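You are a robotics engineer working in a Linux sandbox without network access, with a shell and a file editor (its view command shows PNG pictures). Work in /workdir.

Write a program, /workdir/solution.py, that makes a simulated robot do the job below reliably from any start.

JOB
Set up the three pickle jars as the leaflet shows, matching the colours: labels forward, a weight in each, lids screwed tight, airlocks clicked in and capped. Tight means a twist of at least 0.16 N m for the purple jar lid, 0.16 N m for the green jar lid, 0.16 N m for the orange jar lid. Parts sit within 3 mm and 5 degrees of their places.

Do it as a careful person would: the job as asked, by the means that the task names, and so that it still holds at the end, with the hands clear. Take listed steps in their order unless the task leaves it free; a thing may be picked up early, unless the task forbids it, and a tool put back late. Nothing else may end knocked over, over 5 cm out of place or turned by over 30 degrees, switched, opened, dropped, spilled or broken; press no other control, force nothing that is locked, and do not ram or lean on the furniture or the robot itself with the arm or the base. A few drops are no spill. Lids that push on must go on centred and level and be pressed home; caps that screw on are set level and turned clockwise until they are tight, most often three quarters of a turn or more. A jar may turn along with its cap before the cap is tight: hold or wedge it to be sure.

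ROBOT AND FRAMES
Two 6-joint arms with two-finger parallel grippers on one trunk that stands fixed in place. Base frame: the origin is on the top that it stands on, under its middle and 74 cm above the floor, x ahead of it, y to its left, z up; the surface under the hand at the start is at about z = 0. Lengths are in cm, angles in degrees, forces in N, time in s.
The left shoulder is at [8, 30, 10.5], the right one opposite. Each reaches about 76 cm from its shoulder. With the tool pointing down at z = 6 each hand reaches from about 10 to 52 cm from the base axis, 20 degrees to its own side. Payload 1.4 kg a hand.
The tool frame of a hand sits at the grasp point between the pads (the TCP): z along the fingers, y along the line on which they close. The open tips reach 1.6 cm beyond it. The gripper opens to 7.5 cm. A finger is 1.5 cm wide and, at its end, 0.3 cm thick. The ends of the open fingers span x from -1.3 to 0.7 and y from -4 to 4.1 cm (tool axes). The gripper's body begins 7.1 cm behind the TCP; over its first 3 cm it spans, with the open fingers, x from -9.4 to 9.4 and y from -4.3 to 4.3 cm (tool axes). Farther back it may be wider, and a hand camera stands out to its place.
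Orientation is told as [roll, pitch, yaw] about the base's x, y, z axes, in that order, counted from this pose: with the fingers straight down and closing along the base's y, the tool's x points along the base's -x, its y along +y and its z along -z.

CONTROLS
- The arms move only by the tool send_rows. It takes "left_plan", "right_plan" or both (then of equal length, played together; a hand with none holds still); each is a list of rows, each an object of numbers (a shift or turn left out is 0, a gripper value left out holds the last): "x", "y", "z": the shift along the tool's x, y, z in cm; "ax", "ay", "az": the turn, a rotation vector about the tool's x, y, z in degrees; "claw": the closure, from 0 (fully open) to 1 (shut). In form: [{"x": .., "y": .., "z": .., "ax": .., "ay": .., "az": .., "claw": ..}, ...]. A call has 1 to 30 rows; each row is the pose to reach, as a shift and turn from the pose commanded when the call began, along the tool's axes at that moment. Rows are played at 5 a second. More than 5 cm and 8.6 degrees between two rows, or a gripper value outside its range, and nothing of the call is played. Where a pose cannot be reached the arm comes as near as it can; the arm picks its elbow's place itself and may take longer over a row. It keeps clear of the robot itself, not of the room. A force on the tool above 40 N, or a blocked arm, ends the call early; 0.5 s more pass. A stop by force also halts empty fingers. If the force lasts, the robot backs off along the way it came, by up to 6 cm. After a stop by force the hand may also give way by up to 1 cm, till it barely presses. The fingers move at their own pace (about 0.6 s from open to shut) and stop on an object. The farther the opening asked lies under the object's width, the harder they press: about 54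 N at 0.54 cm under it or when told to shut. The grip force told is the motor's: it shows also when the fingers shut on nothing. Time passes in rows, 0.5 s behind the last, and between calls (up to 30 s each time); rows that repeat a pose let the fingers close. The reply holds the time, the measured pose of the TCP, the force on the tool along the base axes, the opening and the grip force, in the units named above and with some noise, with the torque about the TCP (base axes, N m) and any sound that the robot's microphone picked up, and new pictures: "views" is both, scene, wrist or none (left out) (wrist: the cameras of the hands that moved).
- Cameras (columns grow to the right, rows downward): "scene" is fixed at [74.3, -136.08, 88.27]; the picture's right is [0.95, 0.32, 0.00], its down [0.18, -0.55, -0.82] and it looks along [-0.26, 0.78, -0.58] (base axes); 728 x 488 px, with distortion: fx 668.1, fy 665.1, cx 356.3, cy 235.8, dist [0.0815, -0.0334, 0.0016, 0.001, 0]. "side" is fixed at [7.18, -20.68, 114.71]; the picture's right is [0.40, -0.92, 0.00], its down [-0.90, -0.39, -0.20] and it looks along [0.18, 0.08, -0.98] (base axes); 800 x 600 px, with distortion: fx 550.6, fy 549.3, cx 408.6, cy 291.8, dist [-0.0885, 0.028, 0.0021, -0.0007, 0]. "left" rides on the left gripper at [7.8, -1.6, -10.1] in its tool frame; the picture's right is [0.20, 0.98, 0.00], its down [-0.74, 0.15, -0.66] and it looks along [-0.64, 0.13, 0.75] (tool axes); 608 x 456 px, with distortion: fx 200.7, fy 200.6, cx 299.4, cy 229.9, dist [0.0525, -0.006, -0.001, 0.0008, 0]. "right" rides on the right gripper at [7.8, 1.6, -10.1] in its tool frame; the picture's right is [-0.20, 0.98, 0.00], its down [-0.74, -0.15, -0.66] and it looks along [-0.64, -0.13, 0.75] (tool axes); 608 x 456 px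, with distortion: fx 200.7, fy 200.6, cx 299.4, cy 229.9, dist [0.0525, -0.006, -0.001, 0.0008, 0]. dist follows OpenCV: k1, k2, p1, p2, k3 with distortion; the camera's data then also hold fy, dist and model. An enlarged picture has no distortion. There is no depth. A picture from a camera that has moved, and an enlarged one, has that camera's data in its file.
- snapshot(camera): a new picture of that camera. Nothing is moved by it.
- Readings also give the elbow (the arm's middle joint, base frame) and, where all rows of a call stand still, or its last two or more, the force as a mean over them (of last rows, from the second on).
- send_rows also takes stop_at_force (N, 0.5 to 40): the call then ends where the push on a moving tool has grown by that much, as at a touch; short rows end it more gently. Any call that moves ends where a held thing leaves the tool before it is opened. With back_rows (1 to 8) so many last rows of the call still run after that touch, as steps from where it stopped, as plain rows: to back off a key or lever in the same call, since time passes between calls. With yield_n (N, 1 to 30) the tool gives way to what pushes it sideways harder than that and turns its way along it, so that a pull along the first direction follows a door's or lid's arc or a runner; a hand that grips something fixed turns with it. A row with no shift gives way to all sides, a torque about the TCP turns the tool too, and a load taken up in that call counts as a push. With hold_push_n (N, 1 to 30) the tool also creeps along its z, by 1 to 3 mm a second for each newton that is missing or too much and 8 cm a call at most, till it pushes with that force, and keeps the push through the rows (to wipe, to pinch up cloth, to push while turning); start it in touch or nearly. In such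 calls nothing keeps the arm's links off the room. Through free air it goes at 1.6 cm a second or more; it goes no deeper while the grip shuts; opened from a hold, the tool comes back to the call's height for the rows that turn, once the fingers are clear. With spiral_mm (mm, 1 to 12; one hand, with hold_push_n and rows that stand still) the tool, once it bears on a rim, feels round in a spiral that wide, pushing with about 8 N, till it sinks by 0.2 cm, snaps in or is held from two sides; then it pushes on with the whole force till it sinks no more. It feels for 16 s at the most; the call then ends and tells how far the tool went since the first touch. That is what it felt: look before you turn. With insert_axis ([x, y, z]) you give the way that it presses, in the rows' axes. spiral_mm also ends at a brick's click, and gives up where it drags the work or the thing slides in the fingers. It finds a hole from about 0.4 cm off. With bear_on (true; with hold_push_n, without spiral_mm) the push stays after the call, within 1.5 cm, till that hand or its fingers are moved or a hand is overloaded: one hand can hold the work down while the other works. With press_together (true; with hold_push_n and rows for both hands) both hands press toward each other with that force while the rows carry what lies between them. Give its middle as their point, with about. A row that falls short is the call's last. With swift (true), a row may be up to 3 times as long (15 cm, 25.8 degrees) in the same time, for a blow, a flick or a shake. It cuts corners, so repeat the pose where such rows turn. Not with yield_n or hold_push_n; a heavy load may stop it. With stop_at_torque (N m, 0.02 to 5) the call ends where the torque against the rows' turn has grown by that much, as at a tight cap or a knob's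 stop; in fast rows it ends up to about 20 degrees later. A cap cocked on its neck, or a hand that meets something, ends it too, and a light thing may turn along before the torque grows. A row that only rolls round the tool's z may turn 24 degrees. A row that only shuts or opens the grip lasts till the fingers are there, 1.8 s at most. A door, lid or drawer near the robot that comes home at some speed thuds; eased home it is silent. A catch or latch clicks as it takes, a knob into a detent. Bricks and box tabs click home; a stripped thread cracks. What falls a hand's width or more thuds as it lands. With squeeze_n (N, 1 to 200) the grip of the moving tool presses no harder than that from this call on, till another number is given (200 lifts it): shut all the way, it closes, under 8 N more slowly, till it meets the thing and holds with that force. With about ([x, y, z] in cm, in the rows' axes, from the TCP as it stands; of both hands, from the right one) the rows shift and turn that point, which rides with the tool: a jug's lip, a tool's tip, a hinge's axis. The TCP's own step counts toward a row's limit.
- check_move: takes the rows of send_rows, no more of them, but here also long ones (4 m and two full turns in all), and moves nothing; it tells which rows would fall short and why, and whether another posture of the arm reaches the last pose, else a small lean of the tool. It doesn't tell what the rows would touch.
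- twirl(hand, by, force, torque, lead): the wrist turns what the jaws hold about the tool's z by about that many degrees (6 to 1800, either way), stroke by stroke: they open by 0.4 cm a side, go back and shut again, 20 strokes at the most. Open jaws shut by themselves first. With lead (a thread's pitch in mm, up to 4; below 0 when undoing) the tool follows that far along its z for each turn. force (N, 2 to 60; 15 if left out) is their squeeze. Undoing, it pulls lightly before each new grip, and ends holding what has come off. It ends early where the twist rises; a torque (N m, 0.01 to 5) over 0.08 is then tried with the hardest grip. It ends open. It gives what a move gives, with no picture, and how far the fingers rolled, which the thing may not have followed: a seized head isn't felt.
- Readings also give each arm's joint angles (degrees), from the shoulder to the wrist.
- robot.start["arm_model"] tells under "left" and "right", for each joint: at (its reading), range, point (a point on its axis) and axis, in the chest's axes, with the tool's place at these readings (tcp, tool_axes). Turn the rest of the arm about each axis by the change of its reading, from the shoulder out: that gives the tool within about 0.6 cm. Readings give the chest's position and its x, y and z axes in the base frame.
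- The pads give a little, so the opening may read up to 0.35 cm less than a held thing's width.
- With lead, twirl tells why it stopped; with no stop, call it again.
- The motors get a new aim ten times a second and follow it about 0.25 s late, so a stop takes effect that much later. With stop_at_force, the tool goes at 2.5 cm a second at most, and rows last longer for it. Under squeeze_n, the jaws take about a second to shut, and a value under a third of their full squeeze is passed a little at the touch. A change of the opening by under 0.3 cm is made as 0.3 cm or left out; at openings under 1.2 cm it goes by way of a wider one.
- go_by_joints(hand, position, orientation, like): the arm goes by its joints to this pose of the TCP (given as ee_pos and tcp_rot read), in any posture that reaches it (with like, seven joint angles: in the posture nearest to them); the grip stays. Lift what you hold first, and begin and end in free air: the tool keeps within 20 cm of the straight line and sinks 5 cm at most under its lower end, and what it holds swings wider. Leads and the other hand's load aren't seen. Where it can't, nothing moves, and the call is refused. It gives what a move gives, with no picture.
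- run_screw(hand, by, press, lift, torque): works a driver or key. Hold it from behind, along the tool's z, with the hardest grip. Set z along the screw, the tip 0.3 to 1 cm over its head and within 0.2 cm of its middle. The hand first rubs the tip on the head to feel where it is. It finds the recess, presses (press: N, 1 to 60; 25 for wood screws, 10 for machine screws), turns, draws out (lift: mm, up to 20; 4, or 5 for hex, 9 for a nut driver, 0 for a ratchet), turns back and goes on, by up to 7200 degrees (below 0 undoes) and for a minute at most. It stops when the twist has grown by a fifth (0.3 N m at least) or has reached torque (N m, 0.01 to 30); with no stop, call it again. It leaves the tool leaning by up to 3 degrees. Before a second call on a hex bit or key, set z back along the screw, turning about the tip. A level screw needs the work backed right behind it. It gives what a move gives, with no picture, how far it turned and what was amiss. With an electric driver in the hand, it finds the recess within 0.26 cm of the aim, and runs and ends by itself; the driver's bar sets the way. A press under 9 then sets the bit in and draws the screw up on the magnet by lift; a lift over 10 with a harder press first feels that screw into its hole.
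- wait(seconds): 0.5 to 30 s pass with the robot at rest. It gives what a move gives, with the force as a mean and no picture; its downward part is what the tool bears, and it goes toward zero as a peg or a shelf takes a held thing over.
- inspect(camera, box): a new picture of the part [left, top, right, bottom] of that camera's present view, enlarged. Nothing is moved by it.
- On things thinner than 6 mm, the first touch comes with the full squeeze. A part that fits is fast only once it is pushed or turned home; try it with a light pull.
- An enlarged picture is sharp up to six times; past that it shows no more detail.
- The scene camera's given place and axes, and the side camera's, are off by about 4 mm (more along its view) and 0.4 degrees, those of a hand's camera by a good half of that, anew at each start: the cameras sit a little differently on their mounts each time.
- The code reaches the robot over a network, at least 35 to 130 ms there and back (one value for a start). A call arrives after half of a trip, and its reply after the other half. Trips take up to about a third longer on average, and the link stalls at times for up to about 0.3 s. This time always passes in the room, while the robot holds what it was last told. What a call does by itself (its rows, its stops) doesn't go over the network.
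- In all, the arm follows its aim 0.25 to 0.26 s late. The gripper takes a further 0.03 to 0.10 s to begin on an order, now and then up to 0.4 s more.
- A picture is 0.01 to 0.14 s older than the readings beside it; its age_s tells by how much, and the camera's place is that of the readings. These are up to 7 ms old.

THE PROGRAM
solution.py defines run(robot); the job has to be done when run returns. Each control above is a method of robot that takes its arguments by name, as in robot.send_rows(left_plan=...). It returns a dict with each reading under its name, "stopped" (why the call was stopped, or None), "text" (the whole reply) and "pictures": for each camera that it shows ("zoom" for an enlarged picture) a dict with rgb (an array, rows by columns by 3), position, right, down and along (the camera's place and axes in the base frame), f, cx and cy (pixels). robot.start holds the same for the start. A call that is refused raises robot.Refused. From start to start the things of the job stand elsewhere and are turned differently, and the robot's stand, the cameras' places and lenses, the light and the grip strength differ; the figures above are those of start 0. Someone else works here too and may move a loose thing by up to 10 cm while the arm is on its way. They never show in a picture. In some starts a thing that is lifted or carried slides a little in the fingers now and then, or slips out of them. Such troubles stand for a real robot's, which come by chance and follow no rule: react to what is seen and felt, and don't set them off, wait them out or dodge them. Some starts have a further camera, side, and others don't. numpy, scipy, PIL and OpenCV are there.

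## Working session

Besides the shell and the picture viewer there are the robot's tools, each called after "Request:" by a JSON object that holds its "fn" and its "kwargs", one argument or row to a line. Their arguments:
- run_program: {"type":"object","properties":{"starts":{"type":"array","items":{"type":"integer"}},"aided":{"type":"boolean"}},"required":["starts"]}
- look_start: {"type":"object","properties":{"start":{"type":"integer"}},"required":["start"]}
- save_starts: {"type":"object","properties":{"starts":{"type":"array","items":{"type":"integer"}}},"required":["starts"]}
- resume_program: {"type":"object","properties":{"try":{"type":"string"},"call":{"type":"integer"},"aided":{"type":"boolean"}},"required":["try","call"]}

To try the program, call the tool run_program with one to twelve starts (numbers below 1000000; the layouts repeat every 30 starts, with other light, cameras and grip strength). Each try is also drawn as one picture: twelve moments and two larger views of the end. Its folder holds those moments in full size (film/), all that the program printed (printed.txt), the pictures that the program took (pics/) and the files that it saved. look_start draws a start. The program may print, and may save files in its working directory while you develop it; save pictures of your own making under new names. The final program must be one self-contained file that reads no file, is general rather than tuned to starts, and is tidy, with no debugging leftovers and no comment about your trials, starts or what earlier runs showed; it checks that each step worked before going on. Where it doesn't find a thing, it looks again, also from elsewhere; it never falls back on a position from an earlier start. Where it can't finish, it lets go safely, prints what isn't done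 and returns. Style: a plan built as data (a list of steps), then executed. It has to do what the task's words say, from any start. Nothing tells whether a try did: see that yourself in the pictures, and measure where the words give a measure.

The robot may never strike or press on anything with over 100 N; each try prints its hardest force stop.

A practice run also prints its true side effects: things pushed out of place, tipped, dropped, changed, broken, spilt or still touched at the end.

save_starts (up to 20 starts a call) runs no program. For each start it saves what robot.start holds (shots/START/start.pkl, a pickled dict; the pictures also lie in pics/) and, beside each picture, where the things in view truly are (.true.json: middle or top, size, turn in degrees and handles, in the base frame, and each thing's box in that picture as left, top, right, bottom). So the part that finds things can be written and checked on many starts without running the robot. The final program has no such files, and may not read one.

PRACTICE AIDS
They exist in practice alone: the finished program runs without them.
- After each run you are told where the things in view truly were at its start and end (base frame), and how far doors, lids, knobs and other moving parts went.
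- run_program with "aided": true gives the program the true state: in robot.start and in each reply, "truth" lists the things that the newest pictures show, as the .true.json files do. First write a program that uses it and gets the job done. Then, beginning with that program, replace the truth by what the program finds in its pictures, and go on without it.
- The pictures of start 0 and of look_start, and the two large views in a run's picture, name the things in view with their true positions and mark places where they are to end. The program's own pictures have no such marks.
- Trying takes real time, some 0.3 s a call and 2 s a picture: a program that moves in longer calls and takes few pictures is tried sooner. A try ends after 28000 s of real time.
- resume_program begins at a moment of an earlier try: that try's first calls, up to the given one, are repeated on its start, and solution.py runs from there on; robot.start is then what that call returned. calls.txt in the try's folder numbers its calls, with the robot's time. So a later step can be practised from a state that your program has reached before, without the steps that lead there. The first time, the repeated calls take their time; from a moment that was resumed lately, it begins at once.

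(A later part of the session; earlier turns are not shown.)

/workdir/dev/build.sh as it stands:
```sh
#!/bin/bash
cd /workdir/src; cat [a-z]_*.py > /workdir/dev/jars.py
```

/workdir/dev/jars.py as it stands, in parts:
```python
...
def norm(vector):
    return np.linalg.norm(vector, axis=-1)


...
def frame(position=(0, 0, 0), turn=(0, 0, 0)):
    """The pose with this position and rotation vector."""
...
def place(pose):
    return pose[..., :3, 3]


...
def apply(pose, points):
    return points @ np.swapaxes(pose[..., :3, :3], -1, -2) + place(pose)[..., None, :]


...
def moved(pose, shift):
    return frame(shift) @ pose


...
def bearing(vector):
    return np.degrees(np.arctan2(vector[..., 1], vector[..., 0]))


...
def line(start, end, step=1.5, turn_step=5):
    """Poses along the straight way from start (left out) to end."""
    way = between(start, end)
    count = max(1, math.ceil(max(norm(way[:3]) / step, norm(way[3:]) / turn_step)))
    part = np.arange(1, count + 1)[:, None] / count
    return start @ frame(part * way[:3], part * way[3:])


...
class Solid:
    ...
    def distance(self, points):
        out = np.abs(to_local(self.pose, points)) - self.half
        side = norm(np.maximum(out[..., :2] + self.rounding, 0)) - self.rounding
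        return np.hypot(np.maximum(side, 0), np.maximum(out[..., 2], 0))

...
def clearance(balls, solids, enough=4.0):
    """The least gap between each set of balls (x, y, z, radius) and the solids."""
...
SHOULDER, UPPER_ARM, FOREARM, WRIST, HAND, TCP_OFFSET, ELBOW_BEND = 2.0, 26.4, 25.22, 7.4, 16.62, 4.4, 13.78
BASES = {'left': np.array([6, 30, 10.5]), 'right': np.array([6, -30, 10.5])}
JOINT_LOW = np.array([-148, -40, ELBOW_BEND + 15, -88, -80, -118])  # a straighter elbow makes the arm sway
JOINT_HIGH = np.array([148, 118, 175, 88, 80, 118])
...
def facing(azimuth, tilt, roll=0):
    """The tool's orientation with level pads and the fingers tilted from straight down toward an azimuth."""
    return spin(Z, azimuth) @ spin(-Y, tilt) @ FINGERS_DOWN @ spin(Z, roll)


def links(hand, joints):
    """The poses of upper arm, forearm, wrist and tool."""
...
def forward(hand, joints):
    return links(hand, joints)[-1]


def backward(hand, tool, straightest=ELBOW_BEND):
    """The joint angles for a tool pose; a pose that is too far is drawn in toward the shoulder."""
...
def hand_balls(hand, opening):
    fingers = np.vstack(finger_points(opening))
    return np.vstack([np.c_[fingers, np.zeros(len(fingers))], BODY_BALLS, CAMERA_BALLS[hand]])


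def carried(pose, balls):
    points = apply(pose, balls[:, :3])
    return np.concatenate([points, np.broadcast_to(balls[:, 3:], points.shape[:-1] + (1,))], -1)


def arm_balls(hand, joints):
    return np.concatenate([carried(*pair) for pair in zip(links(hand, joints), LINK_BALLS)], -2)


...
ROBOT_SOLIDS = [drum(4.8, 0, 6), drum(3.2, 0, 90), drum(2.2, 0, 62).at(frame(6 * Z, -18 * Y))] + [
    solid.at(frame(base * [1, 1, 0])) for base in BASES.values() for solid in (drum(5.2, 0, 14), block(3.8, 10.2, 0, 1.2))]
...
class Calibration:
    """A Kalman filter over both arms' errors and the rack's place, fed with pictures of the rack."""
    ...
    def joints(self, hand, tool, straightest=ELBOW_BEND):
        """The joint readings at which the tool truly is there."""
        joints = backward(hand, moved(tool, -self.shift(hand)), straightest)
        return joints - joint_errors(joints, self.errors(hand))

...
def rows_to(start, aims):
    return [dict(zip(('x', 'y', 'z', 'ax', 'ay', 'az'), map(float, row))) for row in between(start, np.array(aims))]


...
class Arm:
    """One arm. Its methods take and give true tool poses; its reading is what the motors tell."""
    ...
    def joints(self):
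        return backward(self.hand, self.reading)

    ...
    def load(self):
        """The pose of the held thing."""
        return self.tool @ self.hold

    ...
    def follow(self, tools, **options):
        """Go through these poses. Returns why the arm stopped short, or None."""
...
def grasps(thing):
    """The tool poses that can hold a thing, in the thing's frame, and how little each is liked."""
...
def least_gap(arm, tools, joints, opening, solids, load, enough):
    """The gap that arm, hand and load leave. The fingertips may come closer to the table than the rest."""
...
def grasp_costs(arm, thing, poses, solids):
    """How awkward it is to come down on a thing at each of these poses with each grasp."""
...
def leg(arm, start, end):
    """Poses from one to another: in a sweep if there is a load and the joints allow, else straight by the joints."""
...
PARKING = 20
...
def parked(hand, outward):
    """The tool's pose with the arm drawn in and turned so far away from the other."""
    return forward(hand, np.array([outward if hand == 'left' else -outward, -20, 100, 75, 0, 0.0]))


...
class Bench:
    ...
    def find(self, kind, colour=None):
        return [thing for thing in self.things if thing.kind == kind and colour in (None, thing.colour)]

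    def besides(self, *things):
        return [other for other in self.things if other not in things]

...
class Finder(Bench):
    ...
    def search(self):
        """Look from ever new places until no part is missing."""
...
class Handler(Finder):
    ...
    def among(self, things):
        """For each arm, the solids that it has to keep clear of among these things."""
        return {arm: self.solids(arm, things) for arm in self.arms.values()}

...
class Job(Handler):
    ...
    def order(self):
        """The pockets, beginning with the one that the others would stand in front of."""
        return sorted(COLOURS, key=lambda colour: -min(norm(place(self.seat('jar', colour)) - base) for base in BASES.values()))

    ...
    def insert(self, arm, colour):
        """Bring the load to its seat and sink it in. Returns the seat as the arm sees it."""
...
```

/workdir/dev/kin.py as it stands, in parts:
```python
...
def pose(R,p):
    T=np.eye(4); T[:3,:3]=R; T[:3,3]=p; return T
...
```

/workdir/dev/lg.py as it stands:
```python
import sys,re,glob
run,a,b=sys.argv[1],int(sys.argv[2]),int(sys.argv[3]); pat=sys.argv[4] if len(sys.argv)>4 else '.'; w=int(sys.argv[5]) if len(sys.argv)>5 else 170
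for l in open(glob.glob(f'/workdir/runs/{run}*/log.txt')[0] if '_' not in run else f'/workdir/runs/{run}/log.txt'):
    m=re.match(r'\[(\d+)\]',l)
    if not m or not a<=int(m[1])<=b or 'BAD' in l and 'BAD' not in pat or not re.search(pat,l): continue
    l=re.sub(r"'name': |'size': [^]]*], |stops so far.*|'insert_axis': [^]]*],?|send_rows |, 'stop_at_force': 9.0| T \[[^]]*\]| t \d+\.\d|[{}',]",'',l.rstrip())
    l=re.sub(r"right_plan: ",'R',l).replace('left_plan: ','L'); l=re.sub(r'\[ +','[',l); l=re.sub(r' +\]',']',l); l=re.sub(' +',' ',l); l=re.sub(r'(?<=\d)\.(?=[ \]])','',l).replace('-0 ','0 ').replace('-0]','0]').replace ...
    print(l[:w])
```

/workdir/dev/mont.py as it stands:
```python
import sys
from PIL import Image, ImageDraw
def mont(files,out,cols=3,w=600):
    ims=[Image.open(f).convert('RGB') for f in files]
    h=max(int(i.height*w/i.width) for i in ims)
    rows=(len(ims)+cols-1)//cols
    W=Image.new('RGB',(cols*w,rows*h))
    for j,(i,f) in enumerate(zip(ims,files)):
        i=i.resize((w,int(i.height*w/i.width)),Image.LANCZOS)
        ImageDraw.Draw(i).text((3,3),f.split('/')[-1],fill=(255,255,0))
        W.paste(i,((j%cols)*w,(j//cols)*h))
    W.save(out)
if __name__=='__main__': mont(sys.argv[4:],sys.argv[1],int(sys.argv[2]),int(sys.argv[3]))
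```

```bash
cd /workdir/dev; ./build.sh; cat > probe_body.py <<'EOF'
from harness import *
from jars import *
import re
def run(robot):
    cal=Calibration({}); arms={h:Arm(robot,h,cal) for h in BASES}; rng=np.random.default_rng(int(os.getcwd().split('start')[-1])); out=[]
    for h,arm in arms.items():
        arm.follow(leg(arm,arm.tool,moved(parked(h,PARKING),0*Z)))
    for h,arm in arms.items():
        n=0
        while n<130:
            p=np.array([rng.uniform(-4,26),rng.uniform(4,52)*(1 if h=='left' else -1),rng.uniform(1,16)])
            tool=frame(p)@facing(rng.uniform(0,360),rng.uniform(-20,55),0)
            j=backward(h,tool)
            if norm(place(forward(h,j))-p)>0.05 or (np.minimum(j-JOINT_LOW,JOINT_HIGH-j).min()<5): continue
            op=rng.choice([7.5]); 
            gap=least_gap(arm,tool[None],j[None],op,ROBOT_SOLIDS,None,6)[0]
            balls=np.concatenate([carried(tool,hand_balls(h,op)),arm_balls(h,j)])
            g2=clearance(balls,ROBOT_SOLIDS,8)
            if not(gap>0 and g2<5): continue
            j0=backward(h,arm.reading); up=backward(h,moved(tool,12*Z))
            way=forward(h,np.vstack([np.linspace(j0,up,9)[1:]])); way=np.concatenate([way,line(moved(tool,12*Z),tool,1.0)])
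            try: r=robot.check_move(**{f'{h}_plan':rows_to(arm.reading,way)})
            except robot.Refused as e: print('refused',e); continue
            n+=1; out.append((h,tool,way,r['text']))
            if n<4: print(h,p,gap,g2,r['text'][:900])
    pickle.dump(out,open('probe.pkl','wb'))
EOF
cat > ../solution.py <<'EOF'
import sys; sys.path.insert(0,'/workdir/dev')
from probe_body import run
EOF
```

```text
(no output)
```

Request:
{"fn": "run_program", "kwargs": {
  "starts": [64,71],
  "aided": true
}}

```text
start 64: the program ran to its end; ended at 35 s after 262 calls; force stops 0; side effects: none; picture: runs/042_start64/film.png
truly, at the start (base frame, cm): jar of cabbage middle [11.9, 5.0, 4.7], turned 150.0 degrees; pickle weight middle [52.5, -37.9, 1.2], turned -120.0 degrees; airlock cap middle [53.7, -13.8, 0.8], turned 159.0 degrees; jar of beans middle [12.0, -11.2, 4.7], turned -144.0 degrees; pickle weight middle [57.6, -21.5, 1.2], turned -147.0 degrees; airlock cap middle [27.4, -27.7, 0.8], turned 49.0 degrees; jar of carrots middle [9.4, 16.3, 4.7], turned 119.0 degrees; pickle weight middle [32.2, -41.9, 1.2], turned -66.0 degrees; airlock cap middle [55.5, -59.9, 0.8], turned 8.0 degrees; purple jar lid middle [23.7, -20.7, 1.2], turned 153.0 degrees; purple airlock middle [43.2, -39.6, 1.5], turned 171.0 degrees; green jar lid middle [40.3, -2.0, 1.2], turned -39.0 degrees; green airlock middle [70.9, -33.1, 1.5], turned 9.0 degrees; orange jar lid middle [26.9, 11.7, 1.2], turned 134.0 degrees; orange airlock middle [67.3, -51.2, 1.5], turned 118.0 degrees; airlock stand middle [62.2, -37.5, 0.9], turned -45.0 degrees
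truly, at the end (base frame, cm): jar of cabbage middle [11.9, 5.0, 4.7], turned 150.0 degrees; pickle weight middle [52.5, -37.9, 1.2], turned -120.0 degrees; airlock cap middle [53.7, -13.8, 0.8], turned 159.0 degrees; jar of beans middle [12.0, -11.2, 4.7], turned -144.0 degrees; pickle weight middle [57.6, -21.5, 1.2], turned -147.0 degrees; airlock cap middle [27.4, -27.7, 0.8], turned 49.0 degrees; jar of carrots middle [9.4, 16.3, 4.7], turned 119.0 degrees; pickle weight middle [32.2, -41.9, 1.2], turned -66.0 degrees; airlock cap middle [55.5, -59.9, 0.8], turned 8.0 degrees; purple jar lid middle [23.7, -20.7, 1.2], turned 153.0 degrees; purple airlock middle [43.2, -39.6, 1.5], turned 171.0 degrees; green jar lid middle [40.3, -2.0, 1.2], turned -39.0 degrees; green airlock middle [70.9, -33.1, 1.5], turned 9.0 degrees; orange jar lid middle [26.9, 11.7, 1.2], turned 134.0 degrees; orange airlock middle [67.3, -51.2, 1.5], turned 118.0 degrees; airlock stand middle [62.2, -37.5, 0.9], turned -45.0 degrees
left [16.62 20.    4.52] 2.0243328138611405 3.260748486798591 left hand would fall short: row 8 (row 8: joint 4 at its end (1 is at the shoulder); short by 1.8 cm and 15.0 degrees; another posture of the arm reaches the last pose)
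left [16.47 22.01  8.03] 1.8370827591376262 2.3278307506782987 left hand would fall short: row 5, 6, 7, 8, 9, 10, 11, 12, 13, 14 (row 5: joint 4 at its end (1 is at the shoulder); short by 1.9 cm and 15.0 degrees; another posture of the arm reaches the last pose)
left [12.6   8.78 11.58] 2.7200670855529445 2.7200670855529445 left hand would fall short: row 7, 8, 9 (row 7: joint 4 at its end (1 is at the shoulder); short by 3.2 cm and 4.0 degrees; another posture of the arm reaches the last pose)
right [ 18.15 -40.9    3.08] 3.434936603376861 4.3605634715882395 every row is in reach
right [ 14.31 -43.18   6.97] 1.673622518866071 3.8898469710396286 right hand would fall short: row 6, 7, 8, 9, 10 (row 6: joint 4 at its end (1 is at the shoulder); short by 0.9 cm and 2.0 degrees; another posture of the arm reaches the last pose)
right [ -0.47 -51.82   5.55] 3.942429365820667 4.716825307756489 every row is in reach

start 71: the program ran to its end; ended at 44 s after 262 calls; force stops 0; side effects: none; picture: runs/042_start71/film.png
truly, at the start (base frame, cm): jar of cabbage middle [55.1, 6.1, 4.7], turned -69.0 degrees; pickle weight middle [1.2, 9.9, 1.2], turned 118.0 degrees; airlock cap middle [42.5, -16.1, 0.8], turned -87.0 degrees; jar of beans middle [35.9, 17.0, 4.7], turned 142.0 degrees; pickle weight middle [16.8, -14.8, 1.2], turned 14.0 degrees; airlock cap middle [34.2, 8.7, 0.8], turned 44.0 degrees; jar of carrots middle [55.1, 19.1, 4.7], turned 82.0 degrees; pickle weight middle [5.0, -13.9, 1.2], turned -179.0 degrees; airlock cap middle [15.1, 26.5, 0.8], turned -118.0 degrees; purple jar lid middle [51.6, -14.8, 1.2], turned 153.0 degrees; purple airlock middle [16.6, 11.1, 1.5], turned 127.0 degrees; green jar lid middle [70.5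, -5.4, 1.2], turned 63.0 degrees; green airlock middle [29.6, -16.7, 1.5], turned 116.0 degrees; orange jar lid middle [72.6, 6.9, 1.2], turned -36.0 degrees; orange airlock middle [25.5, 16.8, 1.5], turned 62.0 degrees; leaflet middle [53.3, -37.3, 13.3], turned 174.0 degrees
truly, at the end (base frame, cm): jar of cabbage middle [55.1, 6.1, 4.7], turned -69.0 degrees; pickle weight middle [1.2, 9.9, 1.2], turned 118.0 degrees; airlock cap middle [42.5, -16.1, 0.8], turned -87.0 degrees; jar of beans middle [35.9, 17.0, 4.7], turned 142.0 degrees; pickle weight middle [16.8, -14.8, 1.2], turned 14.0 degrees; airlock cap middle [34.2, 8.7, 0.8], turned 44.0 degrees; jar of carrots middle [55.1, 19.1, 4.7], turned 82.0 degrees; pickle weight middle [5.0, -13.9, 1.2], turned -179.0 degrees; airlock cap middle [15.1, 26.5, 0.8], turned -118.0 degrees; purple jar lid middle [51.6, -14.8, 1.2], turned 153.0 degrees; purple airlock middle [16.6, 11.1, 1.5], turned 127.0 degrees; green jar lid middle [70.5, -5.4, 1.2], turned 63.0 degrees; green airlock middle [29.6, -16.7, 1.5], turned 116.0 degrees; orange jar lid middle [72.6, 6.9, 1.2], turned -36.0 degrees; orange airlock middle [25.5, 16.8, 1.5], turned 62.0 degrees; leaflet middle [52.7, -38.5, 13.3], turned 177.0 degrees
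left [17.57  5.04  9.83] 3.2532918495622773 3.2532918495622773 left hand would fall short: row 6, 7, 8, 9, 10 (row 6: joint 4 at its end (1 is at the shoulder); short by 2.3 cm and 2.0 degrees; another posture of the arm reaches the last pose)
left [ 6.34 17.52  7.86] 2.3864474430928686 3.4922566710418907 left hand would fall short: row 5, 6, 7, 8, 9, 10, 11, 12, 13, 14, 15 (row 5: joint 4 at its end (1 is at the shoulder); short by 4.1 cm and 9.0 degrees; another posture of the arm reaches the last pose)
left [16.08 35.98  2.05] 1.0753684514262747 2.1544440102589526 every row is in reach
right [ -1.66 -12.5    5.4 ] 1.0957940953353207 1.0957940953353207 every row is in reach
right [16.31 -8.02  3.33] 0.9809342684165566 0.9809342684165566 right hand would fall short: row 7, 8, 9, 10, 11, 12, 13, 14, 15, 16, 17, 18, 19, 20 (row 7: joint 6 at its end (1 is at the shoulder); short by 2.2 cm and 131.0 degrees; another posture of the arm reaches the last pose)
right [  9.13 -42.42   5.59] 2.1390508558435064 2.1390508558435064 right hand would fall short: row 8, 19, 20 (row 8: joint 4 at its end (1 is at the shoulder); short by 1.4 cm and 8.0 degrees; no clear posture reaches the last pose from here; it does with the tool turned by [9.0, 29.0, -2.0] degrees about the base axes)
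```

```bash
cd /workdir/dev; cat > anabody.py <<'EOF'
from harness import *
from jars import *
import glob,re
rows=[]
for f in glob.glob('/workdir/runs/042_*/probe.pkl'):
    for h,tool,way,text in pickle.load(open(f,'rb')):
        j=backward(h,tool)
        hb=carried(tool,hand_balls(h,7.5)); ab=arm_balls(h,j)
        g=[min(clearance(hb,[s],10),clearance(ab,[s],10)) for s in ROBOT_SOLIDS]
        lg=least_gap(type('A',(),{'hand':h}),tool[None],j[None],7.5,ROBOT_SOLIDS,None,6)[0]
        m=re.search(r'fall short: row ([\d, ]+) \((.*)\)',text)
        short=[int(x) for x in m[1].split(',')] if m else []
        rows.append((h,place(tool),np.round(g,1),round(lg,1),short,m[2] if m else '',len(way),j))
print(len(rows))
for r in rows:
    if 'meet' in r[5]: print(r[0],r[1],r[2],r[3],r[4][0],r[4][-1],r[6],r[5][:150])
ok=[r for r in rows if 20 not in r[4]]
print('ok',len(ok)); 
for k in range(len(ROBOT_SOLIDS)): print(k,np.sort([r[2][k] for r in ok])[:14])
print(collections.Counter(re.sub(r'row \d+: |;.*','',r[5]) for r in rows if 20 in r[4]))
EOF
OMP_NUM_THREADS=1 python anabody.py
```

```text
520
left [11.37 45.13  1.67] [10.  10.  10.   4.9  1.  10.  10. ] 0.1 20 21 21 row 20: the arm would meet the robot's body; short by 1.1 cm and 0.0 degrees; no clear posture reaches the last pose from here; it does with the tool 
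left [14.28 41.54  2.37] [10.  10.  10.   2.2  2.6 10.  10. ] 1.4 21 21 21 row 21: the arm would meet the robot's body; short by 0.3 cm and 0.0 degrees; no clear posture reaches the last pose from here; it does with the tool 
left [19.   30.45  2.17] [10.  10.  10.   1.   5.1 10.  10. ] 0.0 17 20 20 row 17: the arm would meet the robot's body; short by 0.8 cm and 0.0 degrees; no clear posture reaches the last pose from here; it does with the tool 
left [17.17 21.8   2.42] [10.  10.  10.   2.5  2.6 10.  10. ] 1.6 20 20 20 row 20: the arm would meet the robot's body; short by 1.2 cm and 0.0 degrees; no clear posture reaches the last pose from here; it does with the tool 
left [14.49 47.27  3.89] [10.  10.  10.   1.1  8.5 10.  10. ] 0.0 20 20 20 row 20: the arm would meet the robot's body; short by 0.4 cm and 0.0 degrees; no clear posture reaches the last pose from here; it does with the tool 
right [ -3.08 -10.26   2.41] [ 0.6  1.4  2.  10.  10.   7.7  7.6] 0.6 7 20 20 row 7: the arm would meet the robot's body; short by 1.9 cm and 7.0 degrees; another posture of the arm reaches the last pose
right [ -2.6  -18.55   1.79] [ 4.9  4.6  4.8 10.  10.   3.3  0.8] 0.4 19 20 20 row 19: the arm would meet the robot's body; short by 0.8 cm and 0.0 degrees; no clear posture reaches the last pose from here; it does with the tool 
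left [14.   21.58  2.82] [ 9.9 10.  10.   0.3  0.1 10.  10. ] 0.1 17 21 21 row 17: the arm would meet the robot's body; short by 1.0 cm and 0.0 degrees; no clear posture reaches the last pose from here
left [ 0.2  42.83  2.82] [10.  10.  10.   1.   1.2 10.  10. ] 0.7 18 20 20 row 18: the arm would meet the robot's body; short by 0.5 cm and 0.0 degrees; no clear posture reaches the last pose from here; it does with the tool 
left [14.21 46.86  2.58] [10.  10.  10.   5.1  3.1 10.  10. ] 2.5 20 20 20 row 20: the arm would meet the robot's body; short by 0.4 cm and 0.0 degrees; no clear posture reaches the last pose from here; it does with the tool 
right [  6.5  -42.68   3.54] [10.  10.  10.  10.  10.   2.3  0.7] 0.7 17 21 21 row 17: the arm would meet the robot's body; short by 0.5 cm and 0.0 degrees; no clear posture reaches the last pose from here
right [ 20.78 -31.66   3.18] [10.  10.  10.  10.  10.   1.6  5.6] 0.5 16 21 21 row 16: the arm would meet the robot's body; short by 0.6 cm and 0.0 degrees; no clear posture reaches the last pose from here; it does with the tool 
ok 428
0 [0.1 0.5 0.6 0.8 1.2 1.3 1.4 1.4 1.4 1.5 1.6 1.6 1.8 2.1]
1 [0.1 0.1 0.3 0.3 0.4 0.4 0.4 0.4 0.4 0.6 0.6 0.6 0.6 0.7]
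2 [0.1 0.4 0.6 0.7 0.8 1.1 1.1 1.2 1.4 1.4 1.7 1.8 1.8 2.2]
3 [1.  1.2 1.2 1.2 1.3 1.3 1.3 1.4 1.5 1.6 1.6 1.7 1.7 1.8]
4 [1.3 1.5 1.6 1.7 2.2 2.3 2.3 2.5 2.5 2.6 2.6 2.6 2.8 2.8]
5 [0.7 1.1 1.2 1.4 1.5 1.5 1.5 1.6 1.6 1.7 1.7 1.8 1.8 1.8]
6 [1.  1.5 2.  2.1 2.1 2.2 2.2 2.3 2.3 2.5 2.5 2.6 3.1 3.3]
Counter({'joint 4 at its end (1 is at the shoulder)': 75, "the arm would meet the robot's body": 11, 'joint 6 at its end (1 is at the shoulder)': 4, 'joint 4, 6 at its end (1 is at the shoulder)': 2})
```

```bash
cd /workdir/dev; cat > t64.py <<'EOF'
from harness import *
from jars import *
n,B,_=pickle.load(open('/workdir/runs/041_start64/cp_02_213.pkl','rb'))
jar,=B.find('jar','orange'); print(jar.middle,bearing(jar.pose[:3,0]),B.order(),B.pockets)
S=B.among(B.besides(jar)); holds,_=grasps(jar)
for arm in S:
    c=grasp_costs(arm,jar,jar.pose[None],S[arm])[0]; print(arm.hand); print(c.reshape(4,-1).round(1))
    for k in np.flatnonzero(np.isfinite(c)):
        tool=jar.pose@holds[k]; j=arm.calibration.joints(arm.hand,tool[None])[0]; rd=forward(arm.hand,j)
        for name,T in(('true',tool),('read',rd)):
            hb=carried(T,hand_balls(arm.hand,7.5)); ab=arm_balls(arm.hand,j)
            print(k,name,place(T),j.round(),[round(float(min(clearance(hb,[s],10),clearance(ab,[s],10))),1) for s in ROBOT_SOLIDS], least_gap(arm,T[None],j[None],7.5,[],None,6).round(1))
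EOF
OMP_NUM_THREADS=1 python t64.py; python lg.py 041_start64 213 400 '== pick|!!' 150 | head -30
```

```text
[ 9.59 16.37  4.01] 31.064434760245966 ['orange', 'green', 'purple'] {'purple': -10.0, 'green': 0.0, 'orange': 10.0}
left
[[inf inf inf inf inf inf inf inf inf inf]
 [inf inf inf inf inf inf inf inf inf inf]
 [3.5 3.9 4.2 inf inf inf inf inf inf inf]
 [inf inf inf inf inf inf inf inf inf inf]]
20 true [ 9.74 16.46  5.79] [-80. -29. 140.  65.   9.  69.] [8.2, 5.5, 7.9, 2.4, 2.9, 10.0, 10.0] [1.3]
20 read [ 9.74 16.46  5.79] [-80. -29. 140.  65.   9.  69.] [8.2, 5.5, 7.9, 2.4, 2.9, 10.0, 10.0] [1.3]
21 true [ 9.81 16.5   5.77] [-74. -31. 141.  66.  14.  74.] [9.0, 6.2, 8.8, 2.3, 2.9, 10.0, 10.0] [1.1]
21 read [ 9.81 16.5   5.77] [-74. -31. 141.  66.  14.  74.] [9.0, 6.2, 8.8, 2.3, 2.9, 10.0, 10.0] [1.1]
22 true [ 9.88 16.54  5.75] [-68. -31. 141.  67.  20.  81.] [9.8, 7.0, 9.7, 2.2, 2.8, 10.0, 10.0] [1.]
22 read [ 9.88 16.54  5.75] [-68. -31. 141.  67.  20.  81.] [9.8, 7.0, 9.7, 2.2, 2.8, 10.0, 10.0] [1.]
right
[[inf inf inf inf inf inf inf inf inf inf]
 [inf inf inf inf inf inf inf inf inf inf]
 [inf inf inf inf inf inf inf inf inf inf]
 [inf inf inf inf inf inf inf inf inf inf]]
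[246] == pick orange jar@[9.88 16.54 4.01] Move(left cost 9.5 via to [16 16 0] tilts [10.12 10])
[254] !! pick the left hand is held back
[254] !! put_in the left hand is held back
[259] == pick orange jar@[9.91 16.51 4.01] Move(left cost 11.9 via to [36 16 0] tilts [25.3 25])
[266] !! pick the left hand is held back
[266] !! put_in the left hand is held back
[271] == pick orange jar@[9.67 16.42 4.01] Move(left cost 14.2 via to [16 16 0] tilts [10.45 10])
[278] !! pick the left hand is held back
[278] !! put_in the left hand is held back
[283] == pick orange jar@[9.92 16.49 4.01] Move(left cost 16.5 via to [36 16 0] tilts [25.59 25])
[291] !! pick the left hand is held back
[291] !! put_in the left hand is held back
[296] == pick orange jar@[9.66 16.42 4.01] Move(left cost 18.9 via to [16 16 0] tilts [10.7 10])
[303] !! pick the left hand is held back
[303] !! put_in the left hand is held back
[308] == pick orange jar@[9.9 16.47 4.01] Move(left cost 21.2 via to [36 16 0] tilts [25.76 25])
[316] !! pick the left hand is held back
[316] !! put_in the left hand is held back
[321] == pick orange jar@[9.69 16.46 4.01] Move(left cost 23.7 via to [16 16 0] tilts [10.84 10])
[328] !! pick the left hand is held back
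[328] !! put_in the left hand is held back
[333] == pick orange jar@[9.91 16.49 4.01] Move(left cost 25.9 via to [36 16 0] tilts [25.87 25])
[340] !! pick the left hand is held back
[340] !! put_in the left hand is held back
[345] == pick orange jar@[9.65 16.43 4.01] Move(left cost 28.4 via to [16 16 0] tilts [10.92 10])
[352] !! pick the left hand is held back
[352] !! put_in the left hand is held back
[357] == pick orange jar@[9.88 16.5 4.01] Move(left cost 30.6 via to [36 16 0] tilts [25.93 25])
[364] !! pick the left hand is held back
[364] !! put_in the left hand is held back
```

```bash
cd /workdir/dev; cat > anabody2.py <<'EOF'
from harness import *
from jars import *
import glob,re
def feats(h,T):
    j=backward(h,T); hb=carried(T,hand_balls(h,7.5)); up=links(h,j)[0]
    f=apply(np.linalg.inv(up),hb[:,:3]); z=f[:,2].copy(); f[:,2]-=np.clip(z,0,UPPER_ARM); d=norm(f)-hb[:,3]-4.5; k=d.argmin()
    b=hb[:,:3]-BASES[h]*[1,1,0]; ped=ROBOT_SOLIDS[3 if h=='left' else 5].distance(hb[:,:3])-hb[:,3]; pl=ROBOT_SOLIDS[4 if h=='left' else 6].distance(hb[:,:3])-hb[:,3]
    sh=norm(hb[:,:3]-place(up))-hb[:,3]
    return f'upper {d.min():.1f} (ball {hand_balls(h,7.5)[k]} along {z[k]:.0f}) ped {ped.min():.1f} (ball {hand_balls(h,7.5)[ped.argmin()]} at z {hb[ped.argmin(),2]:.1f}) plate {pl.min():.1f} shoulder {sh.min():.1f} j {j.round()}',d.min(),ped.min(),pl.min(),sh.min()
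oks=[]
for f in glob.glob('/workdir/runs/042_*/probe.pkl'):
    for h,tool,way,text in pickle.load(open(f,'rb')):
        m=re.search(r'fall short: row ([\d, ]+) \((.*)\)',text)
        short=[int(x) for x in m[1].split(',')] if m else []
        if m and 'meet' in m[2] and short[0]>9:
            d=float(re.search(r'short by ([\d.]+)',m[2])[1]); print('BOUND',h,feats(h,moved(way[short[0]-1],d*Z))[0])
        elif len(way) not in short: oks.append(feats(h,tool))
for k in (1,2,4):
    for o in sorted(oks,key=lambda o:o[k])[:7]: print('OK',o[0])
    print()
n,B,_=pickle.load(open('/workdir/runs/041_start64/cp_02_213.pkl','rb'))
jar,=B.find('jar','orange'); holds,_=grasps(jar)
for k,p in ((20,[8.6,15.22,7.71]),(23,[9,15.38,7.74])):
    T=jar.pose@holds[k]; T[:3,3]=p; print(feats('left',T)[0])
EOF
OMP_NUM_THREADS=1 python anabody2.py
```

```text
BOUND left upper 3.6 (ball [-4.9   6.15 -7.2   0.  ] along -3) ped 4.9 (ball [-4.9   6.15 -5.9   0.  ] at z 9.5) plate 1.4 shoulder 8.1 j [ 88. -22. 143.  60.   1. -82.]
BOUND left upper 1.3 (ball [ 0.7  -6.15 -7.2   0.  ] along -4) ped 2.2 (ball [ 0.7  -6.15 -7.2   0.  ] at z 8.5) plate 2.8 shoulder 5.8 j [ 73. -28. 148.  61.  30.  92.]
BOUND left upper -0.0 (ball [ 0.7   6.15 -5.9   0.  ] along -2) ped 1.0 (ball [ 0.7   6.15 -7.2   0.  ] at z 12.6) plate 6.2 shoulder 4.5 j [ -3. -36. 143.  66. -18. -69.]
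BOUND left upper 1.6 (ball [ 0.7  -6.15 -7.2   0.  ] along -2) ped 2.5 (ball [ 0.7  -6.15 -7.2   0.  ] at z 10.8) plate 3.4 shoulder 6.1 j [-64. -24. 146.  61.  -8.  68.]
BOUND left upper 0.1 (ball [  8.6  -1.7 -11.    1.7] along -1) ped 1.1 (ball [  8.6  -1.7 -11.    1.7] at z 12.2) plate 8.6 shoulder 4.6 j [ 64. -23. 141.  44.  -0.  -1.]
BOUND right upper 2.0 (ball [ 0.7  -6.15 -7.2   0.  ] along -2) ped 3.3 (ball [ 0.7  -6.15 -7.2   0.  ] at z 10.7) plate 1.2 shoulder 6.5 j [118. -24. 143.  58.   4.  51.]
BOUND left upper 1.3 (ball [ 0.7  -5.35 -3.8   0.  ] along -2) ped 2.1 (ball [ 0.7  -6.15 -5.9   0.  ] at z 13.4) plate 4.7 shoulder 5.8 j [-59. -28. 137.  71.   1.  37.]
BOUND left upper 1.2 (ball [  8.6  -1.7 -11.    1.7] along 1) ped 1.0 (ball [  8.6  -1.7 -11.    1.7] at z 13.1) plate 2.7 shoulder 5.7 j [117. -36. 145.  58.  13.  44.]
BOUND left upper 4.3 (ball [-9.8   6.15 -7.2   0.  ] along -5) ped 5.1 (ball [-9.8   6.15 -5.9   0.  ] at z 6.9) plate 3.4 shoulder 8.8 j [ 88. -20. 146.  53.  11. -96.]
BOUND right upper 2.5 (ball [ 0.7  -5.75 -4.8   0.  ] along -2) ped 3.0 (ball [ 0.7  -6.15 -7.2   0.  ] at z 14.7) plate 4.8 shoulder 7.0 j [-92. -32. 138.  67.   5.  36.]
BOUND right upper 0.7 (ball [-7.8   5.75 -4.8   0.  ] along -2) ped 1.6 (ball [-4.9   6.15 -5.9   0.  ] at z 13.2) plate 9.0 shoulder 5.2 j [ 24. -33. 140.  73.  11. -90.]
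OK upper 0.0 (ball [  8.6   1.7 -11.    1.7] along -5) ped 1.1 (ball [  8.6   1.7 -11.    1.7] at z 8.8) plate 5.9 shoulder 4.5 j [-81. -34. 150.  30.  -4.  -7.]
OK upper 0.0 (ball [-9.8   6.15 -5.9   0.  ] along -1) ped 0.7 (ball [-9.8   6.15 -7.2   0.  ] at z 13.9) plate 8.3 shoulder 4.5 j [ -94.  -35.  140.   70.   12. -111.]
OK upper 0.2 (ball [  8.6   1.7 -11.    1.7] along 4) ped 1.2 (ball [  8.6   1.7 -11.    1.7] at z 14.8) plate 2.0 shoulder 5.8 j [-99.  -3. 135.  59.   3. -16.]
OK upper 0.2 (ball [  8.6   1.7 -11.    1.7] along 6) ped 2.6 (ball [  8.6   1.7 -11.    1.7] at z 18.1) plate 5.1 shoulder 7.2 j [-122.  -15.  132.   66.   -0.    3.]
OK upper 0.2 (ball [  8.6  -1.7 -11.    1.7] along 7) ped 2.8 (ball [  8.6  -1.7 -11.    1.7] at z 18.5) plate 4.8 shoulder 7.5 j [ 71. -25. 135.  69.  -0. -12.]
OK upper 0.3 (ball [  8.6  -1.7 -11.    1.7] along 3) ped 1.2 (ball [  8.6  -1.7 -11.    1.7] at z 14.3) plate 7.1 shoulder 5.6 j [-19.  -4. 136.  58.   1.  -5.]
OK upper 0.4 (ball [  8.6   1.7 -11.    1.7] along 7) ped 3.4 (ball [  8.6   1.7 -11.    1.7] at z 18.3) plate 7.5 shoulder 8.2 j [ -4.  -4. 130.  70.  -1.   4.]

OK upper 0.0 (ball [-9.8   6.15 -5.9   0.  ] along -1) ped 0.7 (ball [-9.8   6.15 -7.2   0.  ] at z 13.9) plate 8.3 shoulder 4.5 j [ -94.  -35.  140.   70.   12. -111.]
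OK upper 0.4 (ball [  8.6  -1.7 -11.    1.7] along 4) ped 1.0 (ball [  8.6  -1.7 -11.    1.7] at z 16.1) plate 7.2 shoulder 5.9 j [-123.  -22.  135.   59.    3.   21.]
OK upper 0.0 (ball [  8.6   1.7 -11.    1.7] along -5) ped 1.1 (ball [  8.6   1.7 -11.    1.7] at z 8.8) plate 5.9 shoulder 4.5 j [-81. -34. 150.  30.  -4.  -7.]
OK upper 0.3 (ball [  8.6  -1.7 -11.    1.7] along 3) ped 1.2 (ball [  8.6  -1.7 -11.    1.7] at z 14.3) plate 7.1 shoulder 5.6 j [-19.  -4. 136.  58.   1.  -5.]
OK upper 0.9 (ball [-5.7   5.35 -3.8   0.  ] along -1) ped 1.2 (ball [-4.9   6.15 -5.9   0.  ] at z 14.7) plate 7.7 shoulder 5.4 j [-25. -32. 137.  80.  18. -74.]
OK upper 0.2 (ball [  8.6   1.7 -11.    1.7] along 4) ped 1.2 (ball [  8.6   1.7 -11.    1.7] at z 14.8) plate 2.0 shoulder 5.8 j [-99.  -3. 135.  59.   3. -16.]
OK upper 0.7 (ball [ 0.7  -5.35 -3.8   0.  ] along -0) ped 1.3 (ball [ 0.7  -6.15 -5.9   0.  ] at z 13.9) plate 6.4 shoulder 5.2 j [-11. -21. 136.  75.  -9.  44.]

OK upper 0.0 (ball [  8.6   1.7 -11.    1.7] along -5) ped 1.1 (ball [  8.6   1.7 -11.    1.7] at z 8.8) plate 5.9 shoulder 4.5 j [-81. -34. 150.  30.  -4.  -7.]
OK upper 0.0 (ball [-9.8   6.15 -5.9   0.  ] along -1) ped 0.7 (ball [-9.8   6.15 -7.2   0.  ] at z 13.9) plate 8.3 shoulder 4.5 j [ -94.  -35.  140.   70.   12. -111.]
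OK upper 0.4 (ball [  8.6  -1.7 -11.    1.7] along -4) ped 1.3 (ball [  8.6  -1.7 -11.    1.7] at z 9.1) plate 7.3 shoulder 4.9 j [-33. -35. 150.  38.  18.  30.]
OK upper 0.4 (ball [-9.8  -6.15 -5.9   0.  ] along -2) ped 1.6 (ball [-9.8  -6.15 -5.9   0.  ] at z 11.3) plate 9.9 shoulder 4.9 j [-47. -33. 142.  69. -17.  99.]
OK upper 0.5 (ball [ 0.7  -6.15 -7.2   0.  ] along -4) ped 1.6 (ball [ 0.7  -6.15 -7.2   0.  ] at z 9.2) plate 3.5 shoulder 5.0 j [ 55. -33. 149.  57.  18.  70.]
OK upper 0.7 (ball [ 0.7  -5.35 -3.8   0.  ] along -0) ped 1.3 (ball [ 0.7  -6.15 -5.9   0.  ] at z 13.9) plate 6.4 shoulder 5.2 j [-11. -21. 136.  75.  -9.  44.]
OK upper 0.7 (ball [-9.8  -6.15 -5.9   0.  ] along -2) ped 1.9 (ball [-9.8  -6.15 -7.2   0.  ] at z 12.2) plate 10.3 shoulder 5.2 j [ -8. -32. 142.  66. -16. 105.]

upper 2.8 (ball [ 0.7  -6.15 -5.9   0.  ] along -0) ped 3.5 (ball [ 0.7  -6.15 -7.2   0.  ] at z 14.7) plate 4.9 shoulder 7.3 j [-85. -27. 135.  68.   9.  64.]
upper 2.1 (ball [ 0.7  -6.15 -5.9   0.  ] along -1) ped 2.8 (ball [ 0.7  -6.15 -7.2   0.  ] at z 14.0) plate 4.9 shoulder 6.6 j [-67. -30. 137.  70.  25.  81.]
```

```bash
cd /workdir/dev; python lg.py 041_start71 0 400 '== (pick|drag|clear|get_at)|!!|~ .*lid' 190 | head -60
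```

```text
[131] == get_at green lid@[70.32 -5.62 1.2] arr(156 4 4) arr(156 1)
[131] == drag green lid@[70.32 -5.62 1.2] Drag(right cost 4.2 gain [-3.24 -0.62 0] tilt 50)
[143] ~ green jar lid [70.5 -5.4 1.2] -> [67.3 -6.3 1.2] yaw 63.0 63.0 tilt 0
[145] == pick green lid@[67.74 -6.48 1.2] Move(right cost 5.7 final to [60 -20 0] tilts [47.91 48])
[169] ~ green jar lid [67.2 -6.0 4.1] -> [66.3 -6.4 1.2] yaw 63.0 63.0 tilt 0
[171] == get_at green lid@[66.76 -6.47 0.79] arr(156 4 4) arr(156 1)
[171] == drag green lid@[66.76 -6.47 0.79] Drag(right cost 9.0 gain [-2.07 -2.57 0] tilt 56)
[180] ~ green jar lid [66.3 -6.4 1.2] -> [63.8 -9.1 1.2] yaw 63.0 63.0 tilt 0
[181] == get_at green lid@[64.28 -9.21 0.79] arr(156 4 4) arr(156 1)
[181] == drag green lid@[64.28 -9.21 0.79] Drag(right cost 7.7 gain [-2.14 -2.51 0] tilt 50)
[190] ~ green jar lid [63.8 -9.1 1.2] -> [61.5 -11.6 1.2] yaw 63.0 64.0 tilt 0
[191] == get_at green lid@[61.94 -11.7 0.79] arr(156 4 4) arr(156 1)
[191] == drag green lid@[61.94 -11.7 0.79] Drag(right cost 6.0 gain [-2.2 -2.46 0] tilt 50)
[200] ~ green jar lid [61.5 -11.6 1.2] -> [59.3 -14.0 1.2] yaw 64.0 62.0 tilt 0
[201] == get_at green lid@[59.75 -14.18 0.79] arr(156 4 4) arr(156 1)
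[201] == drag green lid@[59.75 -14.18 0.79] Drag(right cost 5.3 gain [-2.28 -2.39 0] tilt 50)
[210] ~ purple jar lid [51.6 -14.8 1.2] -> [51.4 -14.8 1.2] yaw 153.0 152.0 tilt 0
[210] ~ green jar lid [59.3 -14.0 1.2] -> [57.0 -16.6 1.2] yaw 62.0 60.0 tilt 0
[211] == pick green lid@[57.36 -16.59 0.79] Move(right cost 4.3 final to [12 4 0] tilts [19.37 20])
[223] ~ purple jar lid [51.4 -14.8 1.2] -> [51.6 -14.7 4.5] yaw 152.0 152.0 tilt 1
[225] ~ purple jar lid [51.6 -14.7 4.5] -> [37.8 -3.8 3.8] yaw 152.0 170.0 tilt 0
[231] ~ green jar lid [11.7 3.3 4.2] -> [11.8 3.4 1.2] yaw 140.0 141.0 tilt 0
[234] !! lose the purple lid is no longer where it was
[234] !! lay_out the purple lid is no longer where it was
[249] == get_at purple lid@[36.17 -4.13 2.28] arr(180 4 4) arr(180 1)
[249] !! get_at the purple lid is out of reach
[249] !! lay_out the purple lid is out of reach
[261] == get_at purple lid@[36.16 -4.13 2.28] arr(180 4 4) arr(180 1)
[261] !! get_at the purple lid is out of reach
[261] !! lay_out the purple lid is out of reach
[273] == get_at purple lid@[36.16 -4.13 2.28] arr(180 4 4) arr(180 1)
[273] !! get_at the purple lid is out of reach
[273] !! lay_out the purple lid is out of reach
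[340] == get_at purple lid@[37.61 -3.77 2.92] arr(180 4 4) arr(180 1)
[340] !! get_at the purple lid is out of reach
[340] !! lay_out the purple lid is out of reach
```

```bash
cd /workdir/dev; python lg.py 041_start71 211 226 . 200; ls ../runs/041_start71/fits | awk -F_ '$1>=212 && $1<=226' | grep jpg; python mont.py /tmp/m.png 3 1500 $(ls ../runs/041_start71/fits/*.jpg | awk -F/ '{split($NF,a,"_"); if (a[1]>=212 && a[1]<=226) print}')
```

```text
[211] == pick green lid@[57.36 -16.59 0.79] Move(right cost 4.3 final to [12 4 0] tilts [19.37 20])
[212] R2 pos [57.73 -16.29 7.11] F [1.97 0.18 -0.33] w 7.51 0.2
[213] R17 pos [57.02 -16.53 6.42] F [-4.9 -1.6 -1.8] w 7.51 0.1
[214] R1 pos [56.96 -16.66 5.76] F [5.1 1.5 0.9] w 7.51 0.1
[215] m green lid ok q 0.68 vis 0.91 moved [-0.2 0.1 0.1 0 0 0] at [57.1 -16.52 0.89] lean 0.6 err [0.1 0.08 -0.31] tilt 0 yaw 60.0 10 right
[216] R1 pos [56.92 -16.69 6.06] F [4.7 0.5 0.4] w 7.51 0.2
[217] R1 pos [56.69 -16.7 6.18] F [4.4 0.6 0.7] w 7.51 0.1
[218] m green lid ok q 0.66 vis 0.91 moved [0 0 0.1 0 0 0] at [57.12 -16.51 0.86] lean 0.7 err [0.12 0.09 -0.34] tilt 0 yaw 60.0 10 right
[219] R7 pos [56.81 -16.64 2.74] F [5.0 1.1 0.9] w 7.51 0.1
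[220] R1 pos [56.74 -16.64 2.3] F [4.3 0.9 1.0] w 7.51 0.0
[221] R5 squeeze_n: 40 pos [56.79 -16.67 2.35] F [2.78 0.7 0.0] w 5.77 34.0
[222] R3 pos [56.95 -16.57 5.6] F [-5.6 -1.1 -1.5] w 5.77 34.5
[223] ~ purple jar lid [51.4 -14.8 1.2] -> [51.6 -14.7 4.5] yaw 152.0 152.0 tilt 1
[223] held green lid ok q 0.57 vis 0.89 moved [0.1 0.1 0 -0.1 -0.1 -0.1] at [57.37 -16.36 4.15] lean 0.1 err [0.17 0.04 -0.45] tilt 1 yaw 60.0 10 right
[223] == put_down right arr(1 4 4)
[224] R30 pos [11.36 3.17 5.72] F [-0.1 -0.5 0.7] w 5.77 34.1
[225] ~ purple jar lid [51.6 -14.7 4.5] -> [37.8 -3.8 3.8] yaw 152.0 170.0 tilt 0
[225] held green lid ok q 0.62 vis 0.89 moved [0 0.1 0 0.1 0.1 0.1] at [11.98 3.89 4.42] lean 0.6 err [0.28 0.59 0.22] tilt 1 yaw 140.0 90 right
[226] R5 pos [11.37 3.27 3.28] F [-0.1 -0.1 1.0] w 5.77 34.3
0215_measure_lid.jpg
0218_measure_lid.jpg
0223_measure_held_lid.jpg
0225_measure_held_lid.jpg
```

View /tmp/m.png

```text
read_image /tmp/m.png failed: ret.returncode=1, ret.stderr=b'convert: the picture is 4500x2240 pixels; each side may be at most 4096\n'
```

```bash
cd /workdir/dev; python mont.py /tmp/m.png 2 600 $(ls ../runs/041_start71/fits/*.jpg | awk -F/ '{split($NF,a,"_"); if (a[1]>=212 && a[1]<=226) print}'); ls ../runs/041_start71/pics | awk -F_ '$1>=205 && $1<=232' | head -20
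```

```text
211_zoom.json
211_zoom.png
212_side.json
212_side.png
214_zoom.json
214_zoom.png
222_zoom.json
222_zoom.png
223_side.json
223_side.png
225_zoom.json
225_zoom.png
```

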